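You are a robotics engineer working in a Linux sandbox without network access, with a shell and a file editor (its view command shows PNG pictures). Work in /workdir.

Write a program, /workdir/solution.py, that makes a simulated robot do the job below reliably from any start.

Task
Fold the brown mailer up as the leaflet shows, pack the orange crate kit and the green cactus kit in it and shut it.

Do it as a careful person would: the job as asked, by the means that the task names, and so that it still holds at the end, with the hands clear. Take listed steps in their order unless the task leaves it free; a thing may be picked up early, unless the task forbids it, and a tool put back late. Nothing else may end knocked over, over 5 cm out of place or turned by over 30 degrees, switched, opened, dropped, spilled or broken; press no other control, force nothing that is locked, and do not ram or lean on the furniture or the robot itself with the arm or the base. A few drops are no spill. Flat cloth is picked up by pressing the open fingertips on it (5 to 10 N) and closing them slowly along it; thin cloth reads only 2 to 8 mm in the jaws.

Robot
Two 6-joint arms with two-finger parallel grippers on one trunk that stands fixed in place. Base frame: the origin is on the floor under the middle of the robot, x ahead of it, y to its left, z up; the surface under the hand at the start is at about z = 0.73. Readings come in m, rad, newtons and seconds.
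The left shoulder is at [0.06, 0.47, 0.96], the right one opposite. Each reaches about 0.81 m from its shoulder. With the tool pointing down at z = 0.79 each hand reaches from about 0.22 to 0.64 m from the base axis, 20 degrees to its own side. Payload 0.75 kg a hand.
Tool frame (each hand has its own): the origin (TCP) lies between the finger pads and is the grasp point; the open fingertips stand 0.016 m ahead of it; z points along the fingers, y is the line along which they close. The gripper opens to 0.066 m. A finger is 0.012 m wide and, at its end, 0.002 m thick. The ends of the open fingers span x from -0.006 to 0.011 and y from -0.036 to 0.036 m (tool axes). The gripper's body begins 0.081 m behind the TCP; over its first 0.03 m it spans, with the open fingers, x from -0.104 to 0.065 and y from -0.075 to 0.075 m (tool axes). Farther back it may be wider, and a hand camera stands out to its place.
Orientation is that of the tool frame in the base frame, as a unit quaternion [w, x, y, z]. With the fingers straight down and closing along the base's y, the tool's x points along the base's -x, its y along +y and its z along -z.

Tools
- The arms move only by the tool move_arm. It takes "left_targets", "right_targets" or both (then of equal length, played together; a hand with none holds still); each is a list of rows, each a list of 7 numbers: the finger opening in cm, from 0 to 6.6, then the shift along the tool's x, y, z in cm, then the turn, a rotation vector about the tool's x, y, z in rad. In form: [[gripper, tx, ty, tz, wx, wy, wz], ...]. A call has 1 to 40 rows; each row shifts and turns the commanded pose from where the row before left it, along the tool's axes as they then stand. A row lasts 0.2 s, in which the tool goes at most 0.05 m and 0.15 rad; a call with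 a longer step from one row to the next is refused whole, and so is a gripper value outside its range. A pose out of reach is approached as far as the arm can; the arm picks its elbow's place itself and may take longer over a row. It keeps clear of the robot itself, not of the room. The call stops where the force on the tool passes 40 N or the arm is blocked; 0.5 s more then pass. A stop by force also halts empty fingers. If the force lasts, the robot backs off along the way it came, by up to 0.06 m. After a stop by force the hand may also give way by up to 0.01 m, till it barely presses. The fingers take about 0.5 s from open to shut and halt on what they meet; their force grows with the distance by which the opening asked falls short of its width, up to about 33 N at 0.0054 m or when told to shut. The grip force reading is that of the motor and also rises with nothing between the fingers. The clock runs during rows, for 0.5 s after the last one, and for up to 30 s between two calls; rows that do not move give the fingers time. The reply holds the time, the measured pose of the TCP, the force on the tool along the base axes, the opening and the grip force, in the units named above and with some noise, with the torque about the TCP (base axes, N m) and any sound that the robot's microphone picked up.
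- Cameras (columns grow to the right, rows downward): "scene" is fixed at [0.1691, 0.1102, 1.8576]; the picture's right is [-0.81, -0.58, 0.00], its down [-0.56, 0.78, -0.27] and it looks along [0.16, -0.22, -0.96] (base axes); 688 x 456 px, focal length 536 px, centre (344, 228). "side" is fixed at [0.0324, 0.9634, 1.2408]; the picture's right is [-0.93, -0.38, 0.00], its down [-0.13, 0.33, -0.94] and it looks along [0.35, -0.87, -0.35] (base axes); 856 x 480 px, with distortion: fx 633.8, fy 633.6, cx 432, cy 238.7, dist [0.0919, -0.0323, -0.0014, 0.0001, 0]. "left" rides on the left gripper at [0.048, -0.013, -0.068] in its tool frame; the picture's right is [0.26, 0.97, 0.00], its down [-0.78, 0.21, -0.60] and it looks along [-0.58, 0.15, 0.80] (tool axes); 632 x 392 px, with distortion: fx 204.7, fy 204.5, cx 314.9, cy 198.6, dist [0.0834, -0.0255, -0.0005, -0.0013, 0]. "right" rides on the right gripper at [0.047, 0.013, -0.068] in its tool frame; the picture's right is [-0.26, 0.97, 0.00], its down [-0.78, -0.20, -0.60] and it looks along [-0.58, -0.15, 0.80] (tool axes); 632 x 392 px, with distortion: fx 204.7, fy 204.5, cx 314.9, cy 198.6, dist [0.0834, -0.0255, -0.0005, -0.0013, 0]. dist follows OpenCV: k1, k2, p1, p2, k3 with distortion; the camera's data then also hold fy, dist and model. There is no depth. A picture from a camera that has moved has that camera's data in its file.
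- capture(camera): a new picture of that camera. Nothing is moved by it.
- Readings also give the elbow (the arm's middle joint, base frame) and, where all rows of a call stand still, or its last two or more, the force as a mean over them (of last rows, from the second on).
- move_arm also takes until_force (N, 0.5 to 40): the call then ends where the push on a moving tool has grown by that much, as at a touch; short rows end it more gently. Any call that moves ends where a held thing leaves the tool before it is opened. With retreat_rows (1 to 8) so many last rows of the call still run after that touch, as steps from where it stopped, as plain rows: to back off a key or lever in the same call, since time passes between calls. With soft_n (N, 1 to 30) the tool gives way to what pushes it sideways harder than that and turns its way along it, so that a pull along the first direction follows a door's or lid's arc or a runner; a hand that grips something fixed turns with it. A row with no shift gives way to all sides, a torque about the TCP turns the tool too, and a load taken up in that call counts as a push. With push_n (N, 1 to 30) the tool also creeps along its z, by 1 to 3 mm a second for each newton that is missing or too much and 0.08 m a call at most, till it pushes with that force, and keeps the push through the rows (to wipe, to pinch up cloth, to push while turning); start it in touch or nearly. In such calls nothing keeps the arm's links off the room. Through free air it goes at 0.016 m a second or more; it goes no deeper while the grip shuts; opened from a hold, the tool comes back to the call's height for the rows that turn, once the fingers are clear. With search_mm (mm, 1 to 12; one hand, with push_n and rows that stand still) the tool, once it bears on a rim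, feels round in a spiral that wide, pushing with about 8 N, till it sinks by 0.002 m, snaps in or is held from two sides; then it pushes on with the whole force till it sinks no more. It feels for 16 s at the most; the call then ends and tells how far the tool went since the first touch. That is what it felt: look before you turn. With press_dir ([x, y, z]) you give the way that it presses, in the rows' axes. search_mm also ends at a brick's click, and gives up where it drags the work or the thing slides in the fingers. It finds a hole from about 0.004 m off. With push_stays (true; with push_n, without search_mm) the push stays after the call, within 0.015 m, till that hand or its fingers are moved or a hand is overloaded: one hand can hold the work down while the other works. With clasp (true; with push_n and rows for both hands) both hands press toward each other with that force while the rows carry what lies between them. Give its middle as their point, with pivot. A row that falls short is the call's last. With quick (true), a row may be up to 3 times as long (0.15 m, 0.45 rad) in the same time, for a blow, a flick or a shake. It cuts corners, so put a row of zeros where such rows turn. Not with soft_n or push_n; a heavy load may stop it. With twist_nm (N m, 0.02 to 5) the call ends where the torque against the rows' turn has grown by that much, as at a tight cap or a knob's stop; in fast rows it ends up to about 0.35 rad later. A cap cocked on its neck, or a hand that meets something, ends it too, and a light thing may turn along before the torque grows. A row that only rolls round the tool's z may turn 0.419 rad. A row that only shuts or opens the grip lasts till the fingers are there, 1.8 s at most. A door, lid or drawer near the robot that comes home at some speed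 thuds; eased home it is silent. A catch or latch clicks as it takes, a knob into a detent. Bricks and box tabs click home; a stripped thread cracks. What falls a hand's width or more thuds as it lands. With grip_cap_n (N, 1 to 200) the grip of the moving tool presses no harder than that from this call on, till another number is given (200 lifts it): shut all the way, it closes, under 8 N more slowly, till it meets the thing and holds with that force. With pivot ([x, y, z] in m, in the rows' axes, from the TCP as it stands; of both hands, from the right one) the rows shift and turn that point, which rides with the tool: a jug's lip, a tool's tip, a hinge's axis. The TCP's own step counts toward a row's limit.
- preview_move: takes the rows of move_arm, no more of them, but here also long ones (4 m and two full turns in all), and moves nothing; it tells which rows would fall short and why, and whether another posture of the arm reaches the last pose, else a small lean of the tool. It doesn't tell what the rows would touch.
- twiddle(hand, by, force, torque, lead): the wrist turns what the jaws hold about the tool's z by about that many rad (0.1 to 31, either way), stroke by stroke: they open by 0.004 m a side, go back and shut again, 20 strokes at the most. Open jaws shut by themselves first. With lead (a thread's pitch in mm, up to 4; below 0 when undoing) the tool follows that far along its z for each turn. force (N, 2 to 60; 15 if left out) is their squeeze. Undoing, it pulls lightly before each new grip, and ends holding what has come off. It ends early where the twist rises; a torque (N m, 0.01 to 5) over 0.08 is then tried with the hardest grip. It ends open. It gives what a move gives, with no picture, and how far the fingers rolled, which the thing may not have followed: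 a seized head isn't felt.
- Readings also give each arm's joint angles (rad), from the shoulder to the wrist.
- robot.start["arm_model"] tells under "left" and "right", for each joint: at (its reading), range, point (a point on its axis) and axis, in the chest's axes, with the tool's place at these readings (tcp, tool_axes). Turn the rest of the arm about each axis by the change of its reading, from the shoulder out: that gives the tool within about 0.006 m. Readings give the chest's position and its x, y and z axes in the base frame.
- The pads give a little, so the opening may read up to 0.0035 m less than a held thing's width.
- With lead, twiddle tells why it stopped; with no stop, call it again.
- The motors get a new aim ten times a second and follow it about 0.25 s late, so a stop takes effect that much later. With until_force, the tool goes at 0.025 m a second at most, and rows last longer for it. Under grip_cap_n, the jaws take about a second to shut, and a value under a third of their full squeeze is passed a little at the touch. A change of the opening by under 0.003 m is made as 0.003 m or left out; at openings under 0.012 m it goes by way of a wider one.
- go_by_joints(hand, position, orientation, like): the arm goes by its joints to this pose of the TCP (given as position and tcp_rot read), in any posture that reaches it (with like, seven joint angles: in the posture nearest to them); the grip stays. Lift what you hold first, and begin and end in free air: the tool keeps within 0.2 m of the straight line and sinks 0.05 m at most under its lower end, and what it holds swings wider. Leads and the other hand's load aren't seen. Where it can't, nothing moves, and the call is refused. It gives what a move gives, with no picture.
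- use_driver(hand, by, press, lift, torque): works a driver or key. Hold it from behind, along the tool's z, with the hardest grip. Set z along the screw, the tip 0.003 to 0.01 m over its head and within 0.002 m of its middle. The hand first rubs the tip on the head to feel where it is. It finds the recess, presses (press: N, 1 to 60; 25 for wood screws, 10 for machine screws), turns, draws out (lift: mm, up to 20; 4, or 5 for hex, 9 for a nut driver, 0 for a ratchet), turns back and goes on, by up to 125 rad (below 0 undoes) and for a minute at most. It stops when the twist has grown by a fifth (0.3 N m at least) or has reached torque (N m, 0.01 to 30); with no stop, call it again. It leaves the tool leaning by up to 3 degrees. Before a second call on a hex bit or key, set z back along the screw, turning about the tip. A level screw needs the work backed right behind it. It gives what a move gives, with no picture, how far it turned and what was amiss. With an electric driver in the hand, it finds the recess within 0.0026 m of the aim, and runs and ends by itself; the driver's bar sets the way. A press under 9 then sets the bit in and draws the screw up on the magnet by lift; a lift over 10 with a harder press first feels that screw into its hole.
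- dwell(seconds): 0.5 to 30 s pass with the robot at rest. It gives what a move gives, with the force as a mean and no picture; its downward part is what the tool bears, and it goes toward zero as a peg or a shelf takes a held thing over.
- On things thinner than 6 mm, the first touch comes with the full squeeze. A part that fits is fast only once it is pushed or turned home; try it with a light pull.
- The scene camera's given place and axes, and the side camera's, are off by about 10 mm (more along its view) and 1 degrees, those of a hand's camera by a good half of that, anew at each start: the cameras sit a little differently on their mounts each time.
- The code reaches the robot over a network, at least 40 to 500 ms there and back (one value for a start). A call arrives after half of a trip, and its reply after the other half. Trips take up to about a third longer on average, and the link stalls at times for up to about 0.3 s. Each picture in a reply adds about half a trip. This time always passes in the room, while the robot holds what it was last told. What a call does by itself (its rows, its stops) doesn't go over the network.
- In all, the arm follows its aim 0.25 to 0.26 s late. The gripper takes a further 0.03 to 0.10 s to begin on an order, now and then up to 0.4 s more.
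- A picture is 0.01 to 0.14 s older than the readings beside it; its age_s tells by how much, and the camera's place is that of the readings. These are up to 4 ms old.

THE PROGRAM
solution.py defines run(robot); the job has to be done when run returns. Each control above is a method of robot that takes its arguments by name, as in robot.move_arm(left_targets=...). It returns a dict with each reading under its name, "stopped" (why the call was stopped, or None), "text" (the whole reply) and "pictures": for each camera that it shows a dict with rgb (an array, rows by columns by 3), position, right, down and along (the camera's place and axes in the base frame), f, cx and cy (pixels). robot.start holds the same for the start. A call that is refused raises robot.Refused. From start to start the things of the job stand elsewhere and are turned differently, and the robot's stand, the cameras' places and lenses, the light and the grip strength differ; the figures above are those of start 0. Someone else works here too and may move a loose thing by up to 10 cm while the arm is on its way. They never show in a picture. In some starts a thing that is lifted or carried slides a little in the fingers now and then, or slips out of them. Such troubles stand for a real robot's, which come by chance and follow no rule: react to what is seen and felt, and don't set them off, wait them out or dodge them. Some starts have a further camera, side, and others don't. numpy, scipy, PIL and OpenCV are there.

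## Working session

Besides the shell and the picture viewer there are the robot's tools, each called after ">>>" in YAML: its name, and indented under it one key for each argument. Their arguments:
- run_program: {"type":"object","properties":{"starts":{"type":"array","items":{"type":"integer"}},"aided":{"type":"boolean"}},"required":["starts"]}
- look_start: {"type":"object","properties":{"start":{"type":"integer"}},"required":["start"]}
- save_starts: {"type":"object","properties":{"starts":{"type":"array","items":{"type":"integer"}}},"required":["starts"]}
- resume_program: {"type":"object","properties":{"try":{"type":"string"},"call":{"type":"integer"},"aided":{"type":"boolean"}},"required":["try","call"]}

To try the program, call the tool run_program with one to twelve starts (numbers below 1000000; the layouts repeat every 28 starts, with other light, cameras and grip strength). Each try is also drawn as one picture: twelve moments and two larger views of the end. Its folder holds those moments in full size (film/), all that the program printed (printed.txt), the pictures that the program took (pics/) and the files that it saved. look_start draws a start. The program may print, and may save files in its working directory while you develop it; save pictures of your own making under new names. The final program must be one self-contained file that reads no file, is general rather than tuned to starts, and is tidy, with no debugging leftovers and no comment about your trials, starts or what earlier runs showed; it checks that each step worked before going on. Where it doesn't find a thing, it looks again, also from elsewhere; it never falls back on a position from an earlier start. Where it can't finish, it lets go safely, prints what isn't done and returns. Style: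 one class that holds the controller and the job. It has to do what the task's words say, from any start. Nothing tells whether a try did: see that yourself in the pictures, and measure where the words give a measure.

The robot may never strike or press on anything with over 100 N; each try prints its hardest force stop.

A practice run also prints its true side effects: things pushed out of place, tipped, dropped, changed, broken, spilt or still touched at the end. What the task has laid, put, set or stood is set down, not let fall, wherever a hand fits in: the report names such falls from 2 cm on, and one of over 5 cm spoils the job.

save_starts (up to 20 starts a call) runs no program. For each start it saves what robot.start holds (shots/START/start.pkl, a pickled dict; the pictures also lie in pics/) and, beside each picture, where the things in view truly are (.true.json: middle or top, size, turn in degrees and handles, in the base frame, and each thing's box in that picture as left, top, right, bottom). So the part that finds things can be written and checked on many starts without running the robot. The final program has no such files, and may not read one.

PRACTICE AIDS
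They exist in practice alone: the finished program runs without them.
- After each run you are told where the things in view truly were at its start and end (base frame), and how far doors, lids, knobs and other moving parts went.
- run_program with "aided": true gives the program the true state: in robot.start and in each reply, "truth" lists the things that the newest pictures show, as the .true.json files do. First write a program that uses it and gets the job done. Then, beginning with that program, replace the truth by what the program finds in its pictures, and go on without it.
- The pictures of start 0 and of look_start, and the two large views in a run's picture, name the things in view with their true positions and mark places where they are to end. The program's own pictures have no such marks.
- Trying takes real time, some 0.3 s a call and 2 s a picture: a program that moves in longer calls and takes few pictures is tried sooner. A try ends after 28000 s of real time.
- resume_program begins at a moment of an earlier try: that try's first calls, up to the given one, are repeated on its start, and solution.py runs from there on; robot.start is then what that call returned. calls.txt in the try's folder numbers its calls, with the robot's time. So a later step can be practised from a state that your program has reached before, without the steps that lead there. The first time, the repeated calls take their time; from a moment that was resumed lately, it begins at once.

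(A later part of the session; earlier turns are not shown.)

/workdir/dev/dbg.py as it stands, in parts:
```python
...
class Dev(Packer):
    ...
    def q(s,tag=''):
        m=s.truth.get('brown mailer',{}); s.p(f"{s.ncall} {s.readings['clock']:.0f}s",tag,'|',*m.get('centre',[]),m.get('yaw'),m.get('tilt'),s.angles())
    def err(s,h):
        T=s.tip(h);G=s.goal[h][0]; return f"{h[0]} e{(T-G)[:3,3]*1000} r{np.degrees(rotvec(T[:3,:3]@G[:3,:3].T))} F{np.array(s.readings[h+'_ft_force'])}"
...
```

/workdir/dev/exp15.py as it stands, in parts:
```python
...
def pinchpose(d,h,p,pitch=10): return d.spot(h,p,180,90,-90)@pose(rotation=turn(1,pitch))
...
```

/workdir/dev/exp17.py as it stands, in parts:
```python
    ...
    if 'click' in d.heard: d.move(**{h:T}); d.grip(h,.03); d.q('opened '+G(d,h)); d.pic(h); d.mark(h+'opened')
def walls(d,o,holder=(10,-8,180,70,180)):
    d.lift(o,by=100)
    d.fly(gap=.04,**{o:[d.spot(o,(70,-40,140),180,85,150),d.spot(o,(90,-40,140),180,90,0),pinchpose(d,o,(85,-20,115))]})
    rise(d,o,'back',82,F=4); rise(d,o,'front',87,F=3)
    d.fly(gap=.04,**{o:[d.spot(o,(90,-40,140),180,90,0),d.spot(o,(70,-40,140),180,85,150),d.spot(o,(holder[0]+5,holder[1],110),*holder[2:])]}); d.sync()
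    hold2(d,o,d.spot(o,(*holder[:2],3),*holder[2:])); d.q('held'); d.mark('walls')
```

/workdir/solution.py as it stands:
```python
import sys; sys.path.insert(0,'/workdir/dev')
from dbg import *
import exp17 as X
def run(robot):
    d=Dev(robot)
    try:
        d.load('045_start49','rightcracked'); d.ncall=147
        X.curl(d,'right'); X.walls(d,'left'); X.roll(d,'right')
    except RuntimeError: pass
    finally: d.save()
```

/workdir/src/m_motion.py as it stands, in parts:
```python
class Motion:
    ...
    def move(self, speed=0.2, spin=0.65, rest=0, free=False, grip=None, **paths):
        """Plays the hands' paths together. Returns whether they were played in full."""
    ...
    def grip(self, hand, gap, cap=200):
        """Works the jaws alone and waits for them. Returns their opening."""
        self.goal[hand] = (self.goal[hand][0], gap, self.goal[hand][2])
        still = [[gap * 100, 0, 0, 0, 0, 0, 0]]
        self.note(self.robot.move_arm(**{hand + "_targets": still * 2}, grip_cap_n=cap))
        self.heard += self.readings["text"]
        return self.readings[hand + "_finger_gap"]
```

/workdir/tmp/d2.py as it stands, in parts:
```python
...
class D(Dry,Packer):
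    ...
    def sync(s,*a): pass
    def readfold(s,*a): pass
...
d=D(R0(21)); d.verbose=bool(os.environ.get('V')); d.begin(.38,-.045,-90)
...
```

```bash
cd /workdir; cat tmp/d2.py; sed -n 1,137p dev/geo.py | cut -c1-220 | head -100
```

```text
import sys,os; sys.path.insert(0,'/workdir/dev')
from geo import *
import importlib
X=importlib.import_module(os.environ.get('X','exp4'))
class D(Dry,Packer):
    def q(s,*a): pass
    def pic(s,*a): pass
    def err(s,h): return ''
    def dwell(s,t): pass
    def p(s,*a): pass
    def mark(s,*a): pass
    def sync(s,*a): pass
    def readfold(s,*a): pass
X.relook=lambda *a:None
d=D(R0(21)); d.verbose=bool(os.environ.get('V')); d.begin(.38,-.045,-90)
UP={'back':75,'lid':-12,'front':75,'right wing':65}|{f'{h} {e} ear':87 for h in HANDS for e in('front','back')}
d.fly(gap=OPEN,**{h:d.spot(h,(150,0,170),180,85,90) for h in HANDS})
for f in sys.argv[1:]:
    print('==',f); exec(f if '(' in f or '=' in f else f'X.{f}(d)'); print(d.rows*.2,'s')
if os.environ.get('SHOW'): d.show(*map(int,os.environ['SHOW'].split(',')))
"""dry run: kinematics and clearances of the job's paths, no simulator"""
import pickle,os
from core import *
import core
from scipy.spatial import cKDTree
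np.set_printoptions(precision=1,suppress=True,linewidth=190)
def boxpts(x,y,z,step=8):
    g=[np.linspace(a,b,max(2,int((b-a)/step)+1)) for a,b in(x,y,z)]
    P=np.stack(np.meshgrid(*g),-1).reshape(-1,3)
    return P[np.any([np.isin(P[:,i],(g[i][0],g[i][-1])) for i in range(3)],0)]
def parts(hand,gap):
    out={}
    for s,n in((1,'f+'),(-1,'f-')):
        P=[]
        for d in np.r_[0:30:2,30:98:5]:
            w=4.8+min(d,75)*.31; t=2+min(d,75)*.39
            for u in np.linspace(-1,1,5):
                P+= [(u*w,s*gap*500,-d),(u*max(4.8,w*.45),s*(gap*500+t),-d)]
        out[n]=np.array(P)
    out['rail']=boxpts((-23,17),(-75,75),(-131,-97))
    out['d405']=np.vstack([boxpts((-110,-62),(-22,22),(-166,-100)),boxpts((-62,-20),(-15,15),(-150,-125))])
    out['cam']=boxpts((34,60),np.array((-12,12))+13*SIDE[hand],(-104,-80))
    out['body']=boxpts((-25,25),(-30,30),(-230,-131),12)
    return {k:v/1000 for k,v in out.items()}
def panel_pts(name,step=.003):
    o=np.array(PANELS[name][3],np.float32)/1000; lo,hi=o.min(0),o.max(0)
    G=np.stack(np.meshgrid(*[np.linspace(a,b,int((b-a)/step)+2) for a,b in zip(lo,hi)]),-1).reshape(-1,2)
    G=G[[cv2.pointPolygonTest(o*1000,tuple(map(float,g*1000)),True)>-.1 for g in G]]
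    return np.c_[G,np.full(len(G),.0015)]
PP={n:panel_pts(n) for n in PANELS}; TREES={n:cKDTree(p) for n,p in PP.items()}
def clear(hand,T,gap,M,fold,lim=8,skip=()):
    res={}; F=panel_frames(fold)
    for k,P in parts(hand,gap).items():
        W=apply(T,P)
        if k[0]!='f':
            z=(W[:,2].min()-TABLE)*1000
            if z<lim: res[k,'table']=z
        d=np.hypot(np.maximum(W[:,0]-.18,0),np.maximum(W[:,2]-.835,0)).min()*1000
        if d<lim+5: res[k,'plate']=d
        for n in PANELS:
            if n in skip or (k[0]=='f' and np.allclose(F[n],np.eye(4))): continue
            d=TREES[n].query(apply(inv(M@F[n]),W),distance_upper_bound=.03)[0].min()*1000-1.5
            if d<(lim if k[0]!='f' else lim/2): res[k,n]=d
    return res
def hands_apart(A,B):
    a,b=[np.vstack([apply(T,p) for p in parts(h,g).values()]) for h,(T,g) in zip(HANDS,(A,B))]
    return cKDTree(a).query(b)[0].min()*1000
def draw(items,M,fold,views=((-90,35),(0,10),(-90,90)),size=520,scale=1000,centre=(0,.02,.08)):
    ims=[]; F=panel_frames(fold)
    for az,el in views:
        e=np.array([np.cos(rad(az))*np.cos(rad(el)),np.sin(rad(az))*np.cos(rad(el)),np.sin(rad(el))]); r=np.array([-np.sin(rad(az)),np.cos(rad(az)),0]); u=np.cross(e,r)
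        px=lambda P:np.round(np.c_[(P-centre)@r,-(P-centre)@u]*scale+size/2).astype(np.int32)
        im=np.full((size,size,3),255,np.uint8)
        for n in PANELS: cv2.polylines(im,[px(apply(F[n],corners(n,.0015)))],True,(30,90,160),1,cv2.LINE_AA)
        for h,T,g in items:
            for k,P in parts(h,g).items(): cv2.polylines(im,[cv2.convexHull(px(apply(inv(M)@T,P)))],True,(200,0,0) if h=='left' else (0,130,0),1,cv2.LINE_AA)
        ims.append(im)
    return np.hstack(ims)
class R0:
    class Refused(Exception): pass
    def __init__(s,n): s.start=pickle.load(open(f'/workdir/shots/{n%28}/start.pkl','rb'))
class Dry:
    """mixin: replaces motion and sight"""
    verbose=True
    def begin(s,x,y,yaw): s.state[-3:]=x,y,rad(yaw); s.rows=0; s.n=0; s.cmd={}; s.snaps=[]
    def p(s,*a): print(*a)
    def move(s,speed=.2,spin=.65,rest=0,free=False,**paths):
        import traceback
        extra={k:paths.pop(k) for k in list(paths) if k not in HANDS}
        rows={h:s.sampled(h,p if isinstance(p,list) else [p],speed,spin) for h,p in paths.items()}
        N=max(map(len,rows.values())); s.rows+=N+rest+3; s.n+=1; worst={}; msg=[]; hh=ca=1e3; lo={h:np.full(6,9.) for h in rows}; hi={h:-lo[h] for h in rows}; jump=0
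        for i in range(N):
            for h,r in rows.items():
                s.goal[h]=T,g,f=r[min(i,len(r)-1)]; q=inverse(inv(s.shoulder[h])@T,s.joints[h]); jump=max(jump,np.abs(q-s.joints[h]).max()); s.joints[h]=s.planned[h]=q
                lo[h]=np.minimum(lo[h],q); hi[h]=np.maximum(hi[h],q)
                s.cmd[h]=s.shoulder[h]@forward(q+GIVE*(forward(q)[1].T@f))[0],g
                for k,d in clear(h,T,g,s.mailer(),s.fold).items(): worst[(h[0],)+k]=min(d,worst.get((h[0],)+k,99))
            hh=min(hh,hands_apart(*[s.goal[h][:2] for h in HANDS]))
            if hh<70 and len(s.cmd)==2: ca=min(ca,hands_apart(*[s.cmd[h] for h in HANDS]))
        for h in rows:
            if lo[h][2]<.55: msg.append(f'{h} REACH q3={lo[h][2]:.2f}')
            if lo[h][4]<.26 and hi[h][4]>-.26: msg.append(f'{h} SING q5={lo[h][4]:.2f}..{hi[h][4]:.2f}')
            if hi[h][1]>1.14: msg.append(f'{h} Q2LIM {hi[h][1]:.2f}')
            if hi[h][4]>2.1 or lo[h][4]<-1.75: msg.append(f'{h} Q5LIM')
            for j in(3,5):
                if max(hi[h][j],-lo[h][j])>2.9: msg.append(f'{h} Q{j+1}LIM {lo[h][j]:.2f}..{hi[h][j]:.2f}')
        if jump>.45: msg.append(f'JUMP {jump:.2f}')
        if hh<20 or ca<12: msg.append(f'HANDS {hh:.0f} cmd {ca:.0f}')
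        st=[f'{f.name}:{f.lineno}' for f in traceback.extract_stack()[:-1] if f.name not in('<module>','run')][-2:]
        c=' '.join(f"{a}.{b}/{''.join(w[0] for w in n.split()) if ' ' in n else n}={d:.0f}" for (a,b,n),d in worst.items())
        if s.verbose or msg or c: print(s.n,'>'.join(st),''.join(h[0] for h in rows),N,*msg,c)
        s.snaps.append(([(h,*s.goal[h][:2]) for h in HANDS],s.mailer(),dict(s.fold)))
        return True
    def tip(s,hand,joints=None,state=None): return s.shoulder[hand]@forward(s.joints[hand] if joints is None else joints)[0]
    def show(s,*ns,**k): cv2.imwrite('/workdir/tmp/a.png',np.vstack([draw(*s.snaps[n-1],**k) for n in ns]))
def cloud(hand,T,gap,every=3): return np.vstack([apply(T,p[::every]) for p in parts(hand,gap).values()])
def card(M,fold,raised=True):
    F=panel_frames(fold); P=[apply(M@F[n],PP[n][::2]) for n in PANELS if not np.allclose(F[n],np.eye(4))]
    return np.vstack(P) if P else np.zeros((0,3))
def kin_margin(d,h,T):
```

```bash
cd /workdir; sed -i 's/^    def sync(s,\*a): pass/    def sync(s,*a): pass\n    def grip(s,h,g,cap=200): s.goal[h]=(s.goal[h][0],g,s.goal[h][2]); return g/' tmp/d2.py
cat > dev/D <<'E'
#!/bin/bash
# dev/D module 'setup' 'code'...   dry run without finger-contact noise
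m=$1; shift
X=$m python3 /workdir/tmp/d2.py "d.readings['right_grasp_force']=0;d.readings['left_grasp_force']=0" "$@" 2>&1 | sed -E 's/ [lr].f[+-]\/[a-z]+=[-0-9]+//g' | awk '(NF>4 && !/^==/) || /Error/' | cut -c1-170
E
chmod +x dev/D; dev/D exp17 "d.begin(.405,-.04,-99); d.fold=dict(UP); d.fold.update({'right top':25,'back':78,'front':85,'lid':-8,'left wing':0})" "X.hold2(d,'left',d.spot('left',(10,-8,3),180,70,180)); X.curl(d,'right')" "X.walls(d,'left')" "d.fold.update({'right outer':15}); X.roll(d,'right')"
```

```text
30 roll:18>steps:8 r 1 r.d405/rw=5
31 roll:20>steps:8 r 2 r.d405/rw=-0
32 roll:20>steps:8 r 2 HANDS 19 cmd 28 r.d405/rw=-0
33 roll:20>steps:8 r 2 HANDS 18 cmd 30 r.d405/rw=-1
34 roll:20>steps:8 r 2 HANDS 13 cmd 32 r.d405/rw=-0
35 roll:20>steps:8 r 1 HANDS 5 cmd 29 r.d405/rw=-0
36 roll:20>steps:8 r 1 HANDS 5 cmd 23 r.d405/rw=1
37 roll:21 r 1 HANDS 6 cmd 23 r.d405/rw=-0
38 roll:22 r 2 HANDS 6 cmd 18 r.d405/rw=-0
```

```bash
cd /workdir; sed -i 's/def walls(d,o,holder=(10,-8,180,70,180))/def walls(d,o,holder=(-5,-8,180,68,180))/' dev/exp17.py
```

```text
(no output)
```

>>> resume_program:
  try: "045_start49"
  call: 147
  aided: true

```text
start 49: the program ran to its end; ended at 342 s after 41 calls; force stops 0; side effects: mailer is still touched; mailer right side is still touched; mailer right inner is still touched; picture: runs/048_start49/film.png
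truly, at the start (base frame, m): brown mailer middle [0.297, -0.045, 0.731], turned -93.0 degrees; orange crate kit middle [0.491, 0.193, 0.738], turned -96.0 degrees; brown mailer inside top [0.301, -0.046, 0.733], turned -93.0 degrees; green cactus kit middle [0.346, 0.296, 0.739], turned -103.0 degrees; pink-potted cactus middle [0.43, 0.365, 0.753], turned -81.0 degrees; blue-potted cactus middle [0.49, 0.365, 0.745], turned -63.0 degrees; yellow-potted cactus middle [0.49, 0.425, 0.747], turned -72.0 degrees; red-potted cactus middle [0.43, 0.425, 0.745], turned -90.0 degrees; white-potted cactus middle [0.55, 0.365, 0.749], turned -45.0 degrees; black-potted cactus middle [0.55, 0.425, 0.753], turned -54.0 degrees; bare slate base middle [0.487, 0.55, 0.738], turned -90.0 degrees; brown mailer front wall middle [0.209, -0.04, 0.731], turned to 0.0 degrees (shut 90.0, open 0.0); brown mailer right outer wall middle [0.29, -0.165, 0.731], turned to -0.0 degrees (shut 90.0, open 0.0); brown mailer back wall middle [0.385, -0.051, 0.731], turned to -0.0 degrees (shut 90.0, open 0.0); brown mailer right front ear middle [0.204, -0.15, 0.731], turned to -0.0 degrees (shut 90.0, open 0.0); brown mailer right wall top middle [0.288, -0.2, 0.731], turned to 0.0 degrees (shut 90.0, open 0.0)
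truly, at the end (base frame, m): brown mailer middle [0.397, -0.044, 0.731], turned -98.0 degrees; orange crate kit middle [0.51, 0.196, 0.738], turned -79.0 degrees; brown mailer inside top [0.401, -0.045, 0.733], turned -98.0 degrees; green cactus kit middle [0.346, 0.296, 0.739], turned -103.0 degrees; brown mailer right inner wall middle [0.388, -0.108, 0.778], turned to 106.1 degrees (shut 90.0, open 0.0); brown mailer right wall top middle [0.384, -0.131, 0.798], turned to 31.2 degrees (shut 90.0, open 0.0); brown mailer right outer wall middle [0.384, -0.132, 0.763], turned to 89.0 degrees (shut 90.0, open 0.0); brown mailer right front ear middle [0.349, -0.123, 0.765], turned to 89.3 degrees (shut 90.0, open 0.0); brown mailer right back ear middle [0.431, -0.135, 0.769], turned to 89.0 degrees (shut 90.0, open 0.0); brown mailer front wall middle [0.337, -0.035, 0.762], turned to 80.9 degrees (shut 90.0, open 0.0); brown mailer back wall middle [0.466, -0.054, 0.76], turned to 65.4 degrees (shut 90.0, open 0.0); brown mailer left front ear middle [0.373, 0.054, 0.765], turned to 70.6 degrees (shut 90.0, open 0.0); brown mailer left back ear middle [0.458, 0.04, 0.769], turned to 72.9 degrees (shut 90.0, open 0.0); brown mailer left outer wall middle [0.415, 0.075, 0.732], turned to 0.2 degrees (shut 90.0, open 0.0); brown mailer right lid wing middle [0.48, -0.149, 0.845], turned to 50.8 degrees (shut 90.0, open 0.0); brown mailer lid middle [0.508, -0.06, 0.835], turned to -7.8 degrees (shut 90.0, open 0.0)
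truly, parts that move: brown mailer front wall turns from 90 (shut) to 0 (open) degrees: 0 at the start, 0 to 91.8 on the way, 80.9 at the end; brown mailer right outer wall turns from 90 (shut) to 0 (open) degrees: -0 at the start, -0 to 92.9 on the way, 89 at the end; brown mailer back wall turns from 90 (shut) to 0 (open) degrees: -0 at the start, -0 to 82.1 on the way, 65.4 at the end; brown mailer right front ear turns from 90 (shut) to 0 (open) degrees: -0 at the start, -0 to 110.3 on the way, 89.3 at the end; brown mailer right wall top turns from 90 (shut) to 0 (open) degrees: 0 at the start, -0.2 to 137 on the way, 31.2 at the end; brown mailer right inner wall turns from 90 (shut) to 0 (open) degrees: -0.2 at the start, -0.3 to 110.6 on the way, 106.1 at the end; brown mailer left front ear turns from 90 (shut) to 0 (open) degrees: -4.5 at the start, -4.5 to 138.7 on the way, 70.6 at the end; brown mailer left outer wall turns from 90 (shut) to 0 (open) degrees: 0 at the start, 0 to 0.4 on the way, 0.2 at the end
```

```bash
cd /workdir; dev/L 48 | sed -E 's/ (tf|low|llw|lid|lbe|lfe)=[-0-9]+//g' | cut -c1-200
```

```text
149 273s curl r e[2.6 -0.5 -0.2] F[2.8 -2.3 -4.7] g0.0 | 0.406 -0.043 -99.0 0 bw=62 fw=73 rbe=83 rfe=81 riw=9 row=4 rwt=38
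150 275s curl r e[-0.9 0.5 1.7] F[-0.9 -3.1 -4.8] g0.0 | 0.406 -0.043 -99.0 0 bw=62 fw=73 rbe=83 rfe=81 riw=15 rlw=51 row=24 rwt=68
151 276s curl r e[-0.6 0.1 -0.9] F[-4.7 -5. 5.3] g0.0 | 0.406 -0.043 -99.0 0 bw=62 fw=73 rbe=83 rfe=81 riw=15 rlw=51 row=12 rwt=100
152 278s curl r e[0.7 -1.5 -1.4] F[-2.7 -3.1 6.1] g0.0 | 0.406 -0.043 -99.0 0 bw=62 fw=74 rbe=85 rfe=85 riw=13 rlw=51 rwt=137
154 281s curled | 0.406 -0.043 -99.0 0 bw=62 fw=74 rbe=83 rfe=81 riw=5 row=8 rwt=70
CHECKPOINT rightcurled call 154 clock 281.3
159 296s pinched g1.8 f32.7 l e[0.8 0.6 -2.] F[-5.6 7.4 2.] | 0.408 -0.042 -98.0 0 bw=62 fw=74 riw=5 row=7 rwt=69
160 298s pulled l e[13.8 0.8 15.4] F[9.3 -8.3 6.6] | 0.403 -0.042 -96.0 0 bw=64 fw=74 riw=5 row=7 rwt=69
162 300s left l e[4. 0.6 0.9] F[-5.2 6.5 2.1] | 0.402 -0.043 -97.0 0 bw=65 fw=74 riw=5 row=7 rwt=69
166 306s pinched g1.8 f32.8 l e[1.5 -0.2 -0.1] F[-1.3 3.2 1.6] | 0.4 -0.042 -97.0 0 bw=65 fw=74 rbe=82 rfe=80 riw=5 row=7 rwt=69
167 308s pulled l e[1.1 -3.3 5.7] F[-6.2 8.3 10.1] | 0.403 -0.047 -98.0 0 bw=65 fw=86 rbe=82 riw=5 row=7 rwt=69
169 310s left l e[-0.7 0.4 -0.4] F[7.5 -11.3 -5.3] | 0.396 -0.043 -99.0 0 bw=65 fw=85 rbe=82 riw=5 row=7 rwt=69
173 323s held | 0.397 -0.044 -98.0 0 bw=65 fw=85 rbe=82 rfe=80 riw=5 row=7 rwt=69
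CHECKPOINT walls call 173 clock 322.7
176 326s up r e[1.7 -1.7 0.1] F[-1.3 -3.6 -6.] g57.0 | 0.397 -0.044 -98.0 0 bw=65 fw=84 rbe=84 rfe=81 riw=9 rlw=51 row=16 rwt=118
177 328s up r e[1.3 -1.7 0.8] F[0.5 -2.9 -6.5] g57.1 | 0.397 -0.044 -98.0 0 bw=65 fw=83 rbe=83 rfe=82 riw=7 rlw=51 row=54 rwt=87
178 329s up r e[-0.5 0.5 1.6] F[-5.5 -6.6 2.8] g57.0 | 0.397 -0.044 -98.0 0 bw=65 fw=82 rbe=86 rfe=88 riw=5 rlw=51 row=82 rwt=70
179 330s up r e[-0.3 0.4 2.5] F[-7.4 -9.3 4.5] g57.1 | 0.397 -0.044 -98.0 0 bw=65 fw=82 rbe=101 rfe=93 riw=6 rlw=51 row=91 rwt=66
CHECKPOINT rightup call 179 clock 330.0
180 331s in r e[1.2 1.1 2.9] F[-5.4 -6.9 6.8] g54.0 | 0.397 -0.044 -98.0 0 bw=65 fw=82 rbe=104 rfe=106 riw=25 rlw=51 row=92 rwt=62
181 333s in r e[1.9 1.3 3.7] F[-4.5 -7.4 7.2] g51.2 | 0.397 -0.044 -98.0 0 bw=65 fw=82 rbe=103 rfe=110 riw=52 rlw=51 row=93 rwt=52
182 334s in r e[3.2 1.3 6.3] F[-4.1 -6.1 7.9] g45.6 | 0.397 -0.044 -98.0 0 bw=65 fw=81 rbe=97 rfe=101 riw=84 rlw=51 row=92 rwt=41
183 335s in r e[4. 3. 11.6] F[-9.6 -13.5 20.4] g37.1 | 0.397 -0.044 -98.0 0 bw=65 fw=81 rbe=93 rfe=94 riw=104 rlw=51 row=91 rwt=33
184 337s in r e[4.8 7.1 16.5] F[-11.3 -12.7 23.9] g35.7 | 0.397 -0.044 -98.0 0 bw=65 fw=81 rbe=91 rfe=90 riw=108 rlw=51 row=90 rwt=31
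185 338s in r e[5.6 9.9 18.7] F[-8.6 -9. 23.1] g35.0 | 0.397 -0.044 -98.0 0 bw=65 fw=81 rbe=89 rfe=89 riw=111 rlw=51 row=90 rwt=30
CHECKPOINT rightin call 185 clock 337.7
186 340s shut g39.9 f8.6 | 0.397 -0.044 -98.0 0 bw=65 fw=81 rbe=89 rfe=89 riw=106 rlw=51 row=89 rwt=31
187 342s down g39.9 f6.6 | 0.397 -0.044 -98.0 0 bw=65 fw=81 rbe=89 rfe=89 riw=106 rlw=51 row=89 rwt=31
CHECKPOINT rightshut call 187 clock 341.7
```

```bash
cd /workdir
cat >> dev/exp17.py <<'E'
def rise(d,h,wall,leave,top=95,F=3):
    d.sync(); ear=wall+' ear'; d.readfold(wall,own(h,ear)); b0=d.fold[wall]; S=1 if wall=='back' else -1
    def at(b,z=0,x=0):
        pitch=b-68 if S>0 else 98-b
        return pinchpose(d,h,d.on(h,ear,(85+38,S*(56.5+35),1.5),{wall:b,ear:90})+[x,0,z]+[0,-.18*z,0],pitch)
    d.fly(gap=.056,**{h:[at(b0,40,3),at(b0,0,3)]}); d.move(**{h:(at(b0),.012)}); d.grip(h,0); d.q('pinched '+G(d,h)+d.err(h))
    d.move(speed=.05,spin=.4,rest=1,**{h:[(at(a),0,[0,0,-F*j/3]) for j,a in enumerate(np.linspace(b0,top,4))]}); d.q('pulled '+d.err(h))
    d.move(speed=.02,spin=.2,**{h:at(leave)}); d.grip(h,.04); d.q('left '+d.err(h))
    d.move(speed=.1,**{h:at(leave,40)})
E
dev/D exp17 "d.begin(.405,-.04,-99); d.fold=dict(UP); d.fold.update({'right top':25,'back':62,'front':74,'lid':-8,'left wing':0})" "X.hold2(d,'left',d.spot('left',(10,-8,3),180,70,180))" "X.walls(d,'left')" 
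sed -i "s/d.load('045_start49','rightcracked'); d.ncall=147/d.load('048_start49','rightcurled'); d.ncall=154/; s/X.curl(d,'right'); //" solution.py
```

```text
5 rise:35>fly:592 l 4 left REACH q3=0.43 left Q2LIM 1.20 
6 walls:27>rise:35 l 1 left REACH q3=0.37 left Q2LIM 1.23
7 walls:27>rise:36 l 10 left REACH q3=0.37 left Q2LIM 1.23
```

>>> resume_program:
  try: "048_start49"
  call: 154
  aided: true

```text
start 49: the program ran to its end; ended at 346 s after 34 calls; force stops 0; side effects: mailer is still touched; mailer right side is still touched; mailer right inner is still touched; picture: runs/049_start49/film.png
truly, at the start (base frame, m): brown mailer middle [0.297, -0.045, 0.731], turned -93.0 degrees; orange crate kit middle [0.491, 0.193, 0.738], turned -96.0 degrees; brown mailer inside top [0.301, -0.046, 0.733], turned -93.0 degrees; green cactus kit middle [0.346, 0.296, 0.739], turned -103.0 degrees; pink-potted cactus middle [0.43, 0.365, 0.753], turned -81.0 degrees; blue-potted cactus middle [0.49, 0.365, 0.745], turned -63.0 degrees; yellow-potted cactus middle [0.49, 0.425, 0.747], turned -72.0 degrees; red-potted cactus middle [0.43, 0.425, 0.745], turned -90.0 degrees; white-potted cactus middle [0.55, 0.365, 0.749], turned -45.0 degrees; black-potted cactus middle [0.55, 0.425, 0.753], turned -54.0 degrees; bare slate base middle [0.487, 0.55, 0.738], turned -90.0 degrees; brown mailer front wall middle [0.209, -0.04, 0.731], turned to 0.0 degrees (shut 90.0, open 0.0); brown mailer right outer wall middle [0.29, -0.165, 0.731], turned to -0.0 degrees (shut 90.0, open 0.0); brown mailer back wall middle [0.385, -0.051, 0.731], turned to -0.0 degrees (shut 90.0, open 0.0); brown mailer right front ear middle [0.204, -0.15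, 0.731], turned to -0.0 degrees (shut 90.0, open 0.0); brown mailer right wall top middle [0.288, -0.2, 0.731], turned to 0.0 degrees (shut 90.0, open 0.0)
truly, at the end (base frame, m): brown mailer middle [0.405, -0.044, 0.731], turned -100.0 degrees; orange crate kit middle [0.511, 0.196, 0.738], turned -78.0 degrees; brown mailer inside top [0.409, -0.044, 0.733], turned -100.0 degrees; green cactus kit middle [0.346, 0.296, 0.739], turned -103.0 degrees; brown mailer right inner wall middle [0.394, -0.111, 0.773], turned to 107.8 degrees (shut 90.0, open 0.0); brown mailer right outer wall middle [0.39, -0.131, 0.763], turned to 89.2 degrees (shut 90.0, open 0.0); brown mailer right wall top middle [0.391, -0.129, 0.797], turned to 41.2 degrees (shut 90.0, open 0.0); brown mailer right front ear middle [0.355, -0.121, 0.765], turned to 89.3 degrees (shut 90.0, open 0.0); brown mailer right back ear middle [0.431, -0.134, 0.767], turned to 89.2 degrees (shut 90.0, open 0.0); brown mailer front wall middle [0.345, -0.033, 0.762], turned to 81.6 degrees (shut 90.0, open 0.0); brown mailer back wall middle [0.469, -0.054, 0.762], turned to 75.1 degrees (shut 90.0, open 0.0); brown mailer left front ear middle [0.384, 0.055, 0.765], turned to 70.6 degrees (shut 90.0, open 0.0); brown mailer left back ear middle [0.461, 0.04, 0.767], turned to 73.0 degrees (shut 90.0, open 0.0); brown mailer right lid wing middle [0.466, -0.147, 0.85], turned to 50.8 degrees (shut 90.0, open 0.0); brown mailer left outer wall middle [0.426, 0.075, 0.732], turned to 0.1 degrees (shut 90.0, open 0.0); brown mailer lid middle [0.498, -0.059, 0.843], turned to -7.8 degrees (shut 90.0, open 0.0)
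truly, parts that move: brown mailer front wall turns from 90 (shut) to 0 (open) degrees: 0 at the start, 0 to 92.4 on the way, 81.6 at the end; brown mailer right outer wall turns from 90 (shut) to 0 (open) degrees: -0 at the start, -0 to 92.5 on the way, 89.2 at the end; brown mailer back wall turns from 90 (shut) to 0 (open) degrees: -0 at the start, -0 to 92.4 on the way, 75.1 at the end; brown mailer right front ear turns from 90 (shut) to 0 (open) degrees: -0 at the start, -0 to 107.2 on the way, 89.3 at the end; brown mailer right wall top turns from 90 (shut) to 0 (open) degrees: 0 at the start, 0 to 137 on the way, 41.2 at the end; brown mailer right inner wall turns from 90 (shut) to 0 (open) degrees: 2.8 at the start, 2.8 to 113.6 on the way, 107.8 at the end; brown mailer left front ear turns from 90 (shut) to 0 (open) degrees: 70.5 at the start, 70.3 to 90.2 on the way, 70.6 at the end; brown mailer left back ear turns from 90 (shut) to 0 (open) degrees: 73.1 at the start, 73 to 89.2 on the way, 73 at the end
```

```bash
cd /workdir; dev/L 49 | sed -E 's/ (tf|low|llw|lid|lbe|lfe)=[-0-9]+//g' | cut -c1-200
```

```text
159 296s pinched g1.8 f33.1 l e[-0.2 2.4 -2.] F[-0.1 1.2 3.4] | 0.409 -0.04 -98.0 0 bw=63 fw=74 riw=5 row=7 rwt=69
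160 299s pulled l e[2.8 -4.4 2.7] F[6.1 -8.8 -0.4] | 0.409 -0.04 -97.0 1 bw=92 fw=74 riw=5 row=2 rwt=69
162 302s left l e[-0.3 -1.2 -2.3] F[-8.5 9.7 2.1] | 0.408 -0.044 -98.0 0 bw=77 fw=74 riw=5 row=5 rwt=69
166 307s pinched g1.8 f33.0 l e[2.4 -7.6 0.1] F[-3.3 8.9 2.7] | 0.407 -0.043 -98.0 0 bw=75 fw=74 rbe=82 riw=5 row=5 rwt=69
167 310s pulled l e[-0.3 -2.7 -0.] F[-6.1 6.9 7.9] | 0.408 -0.045 -98.0 0 bw=74 fw=92 rfe=80 riw=5 row=1 rwt=69
169 312s left l e[-0.5 2.5 -0.4] F[2.8 -3.5 -4.3] | 0.405 -0.043 -100.0 0 bw=74 fw=85 rbe=82 riw=5 row=5 rwt=69
173 325s held | 0.405 -0.044 -100.0 0 bw=73 fw=85 rbe=82 rfe=80 riw=5 row=5 rwt=69
CHECKPOINT walls call 173 clock 325.1
176 329s up r e[1.4 -0.3 0.8] F[-0.6 -2.9 -6.3] g56.8 | 0.405 -0.044 -100.0 0 bw=73 fw=85 rbe=84 rfe=81 riw=9 rlw=51 row=15 rwt=120
177 330s up r e[1.5 -1.2 1.3] F[-0.5 -4.1 -6.1] g57.1 | 0.405 -0.044 -100.0 0 bw=73 fw=83 rbe=83 rfe=82 riw=7 rlw=51 row=54 rwt=86
178 332s up r e[0.2 0.7 2.6] F[-5. -7.2 3.9] g57.0 | 0.405 -0.044 -100.0 0 bw=73 fw=82 rbe=87 rfe=88 riw=5 rlw=51 row=82 rwt=72
179 332s up r e[0.2 0.6 2.1] F[-6.2 -8.6 3.2] g57.0 | 0.405 -0.044 -100.0 0 bw=73 fw=82 rbe=102 rfe=92 riw=5 rlw=51 row=91 rwt=67
CHECKPOINT rightup call 179 clock 332.4
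180 334s in r e[1.9 0.4 2.3] F[-5.6 -7.5 5.7] g54.0 | 0.405 -0.044 -100.0 0 bw=73 fw=82 rbe=104 rfe=98 riw=24 rlw=51 row=91 rwt=65
181 335s in r e[2.4 0.7 3.9] F[-3.8 -6.7 6.9] g51.0 | 0.405 -0.044 -100.0 0 bw=73 fw=82 rbe=104 rfe=107 riw=48 rlw=51 row=92 rwt=57
182 336s in r e[3.4 0.7 4.4] F[-6.4 -12.8 10.6] g42.8 | 0.405 -0.044 -100.0 0 bw=73 fw=82 rbe=98 rfe=103 riw=81 rlw=51 row=92 rwt=48
183 338s in r e[2.9 2.3 7.2] F[-7.8 -10.9 13.7] g35.1 | 0.405 -0.044 -100.0 0 bw=73 fw=82 rbe=92 rfe=90 riw=103 rlw=51 row=90 rwt=39
184 339s in r e[3.3 3.9 11.3] F[-9. -10.7 18.9] g29.0 | 0.405 -0.044 -100.0 0 bw=73 fw=82 rbe=89 rfe=89 riw=112 rlw=51 row=90 rwt=39
185 341s in r e[3.9 6.5 13.4] F[-7.7 -8.1 20.1] g26.6 | 0.405 -0.043 -100.0 0 bw=74 fw=82 rbe=89 rfe=90 riw=114 rlw=51 row=90 rwt=40
CHECKPOINT rightin call 185 clock 341.1
186 344s shut g32.8 f7.2 | 0.405 -0.044 -100.0 0 bw=75 fw=82 rbe=89 rfe=89 riw=107 rlw=51 row=89 rwt=40
187 345s down g32.1 f5.0 | 0.405 -0.044 -100.0 0 bw=75 fw=82 rbe=89 rfe=89 riw=108 rlw=51 row=89 rwt=41
CHECKPOINT rightshut call 187 clock 345.1
```

```bash
cd /workdir; ls dev src; wc -l src/*.py dev/*.py
```

```text
dev:
D
L
__pycache__
build.py
core.py
dbg.py
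exp1.py
exp10.py
exp11.py
exp12.py
exp13.py
exp14.py
exp15.py
exp16.py
exp17.py
exp2.py
exp3.py
exp4.py
exp5.py
exp6.py
exp7.py
exp8.py
exp9.py
flat.py
geo.py
kin.py
lib.py
mock.py
tile.py

src:
a_base.py
b_mailer.py
c_vision.py
l_init.py
m_motion.py
n_seeing.py
o_hands.py
   107 src/a_base.py
    98 src/b_mailer.py
   129 src/c_vision.py
     8 src/l_init.py
   101 src/m_motion.py
   109 src/n_seeing.py
    88 src/o_hands.py
    13 dev/build.py
   648 dev/core.py
    65 dev/dbg.py
    59 dev/exp1.py
    21 dev/exp10.py
    32 dev/exp11.py
    27 dev/exp12.py
    25 dev/exp13.py
    27 dev/exp14.py
    56 dev/exp15.py
    29 dev/exp16.py
    38 dev/exp17.py
    52 dev/exp2.py
    63 dev/exp3.py
    77 dev/exp4.py
   117 dev/exp5.py
   151 dev/exp6.py
    58 dev/exp7.py
    44 dev/exp8.py
    48 dev/exp9.py
    71 dev/flat.py
   137 dev/geo.py
    16 dev/kin.py
   143 dev/lib.py
    10 dev/mock.py
    18 dev/tile.py
  2685 total
```

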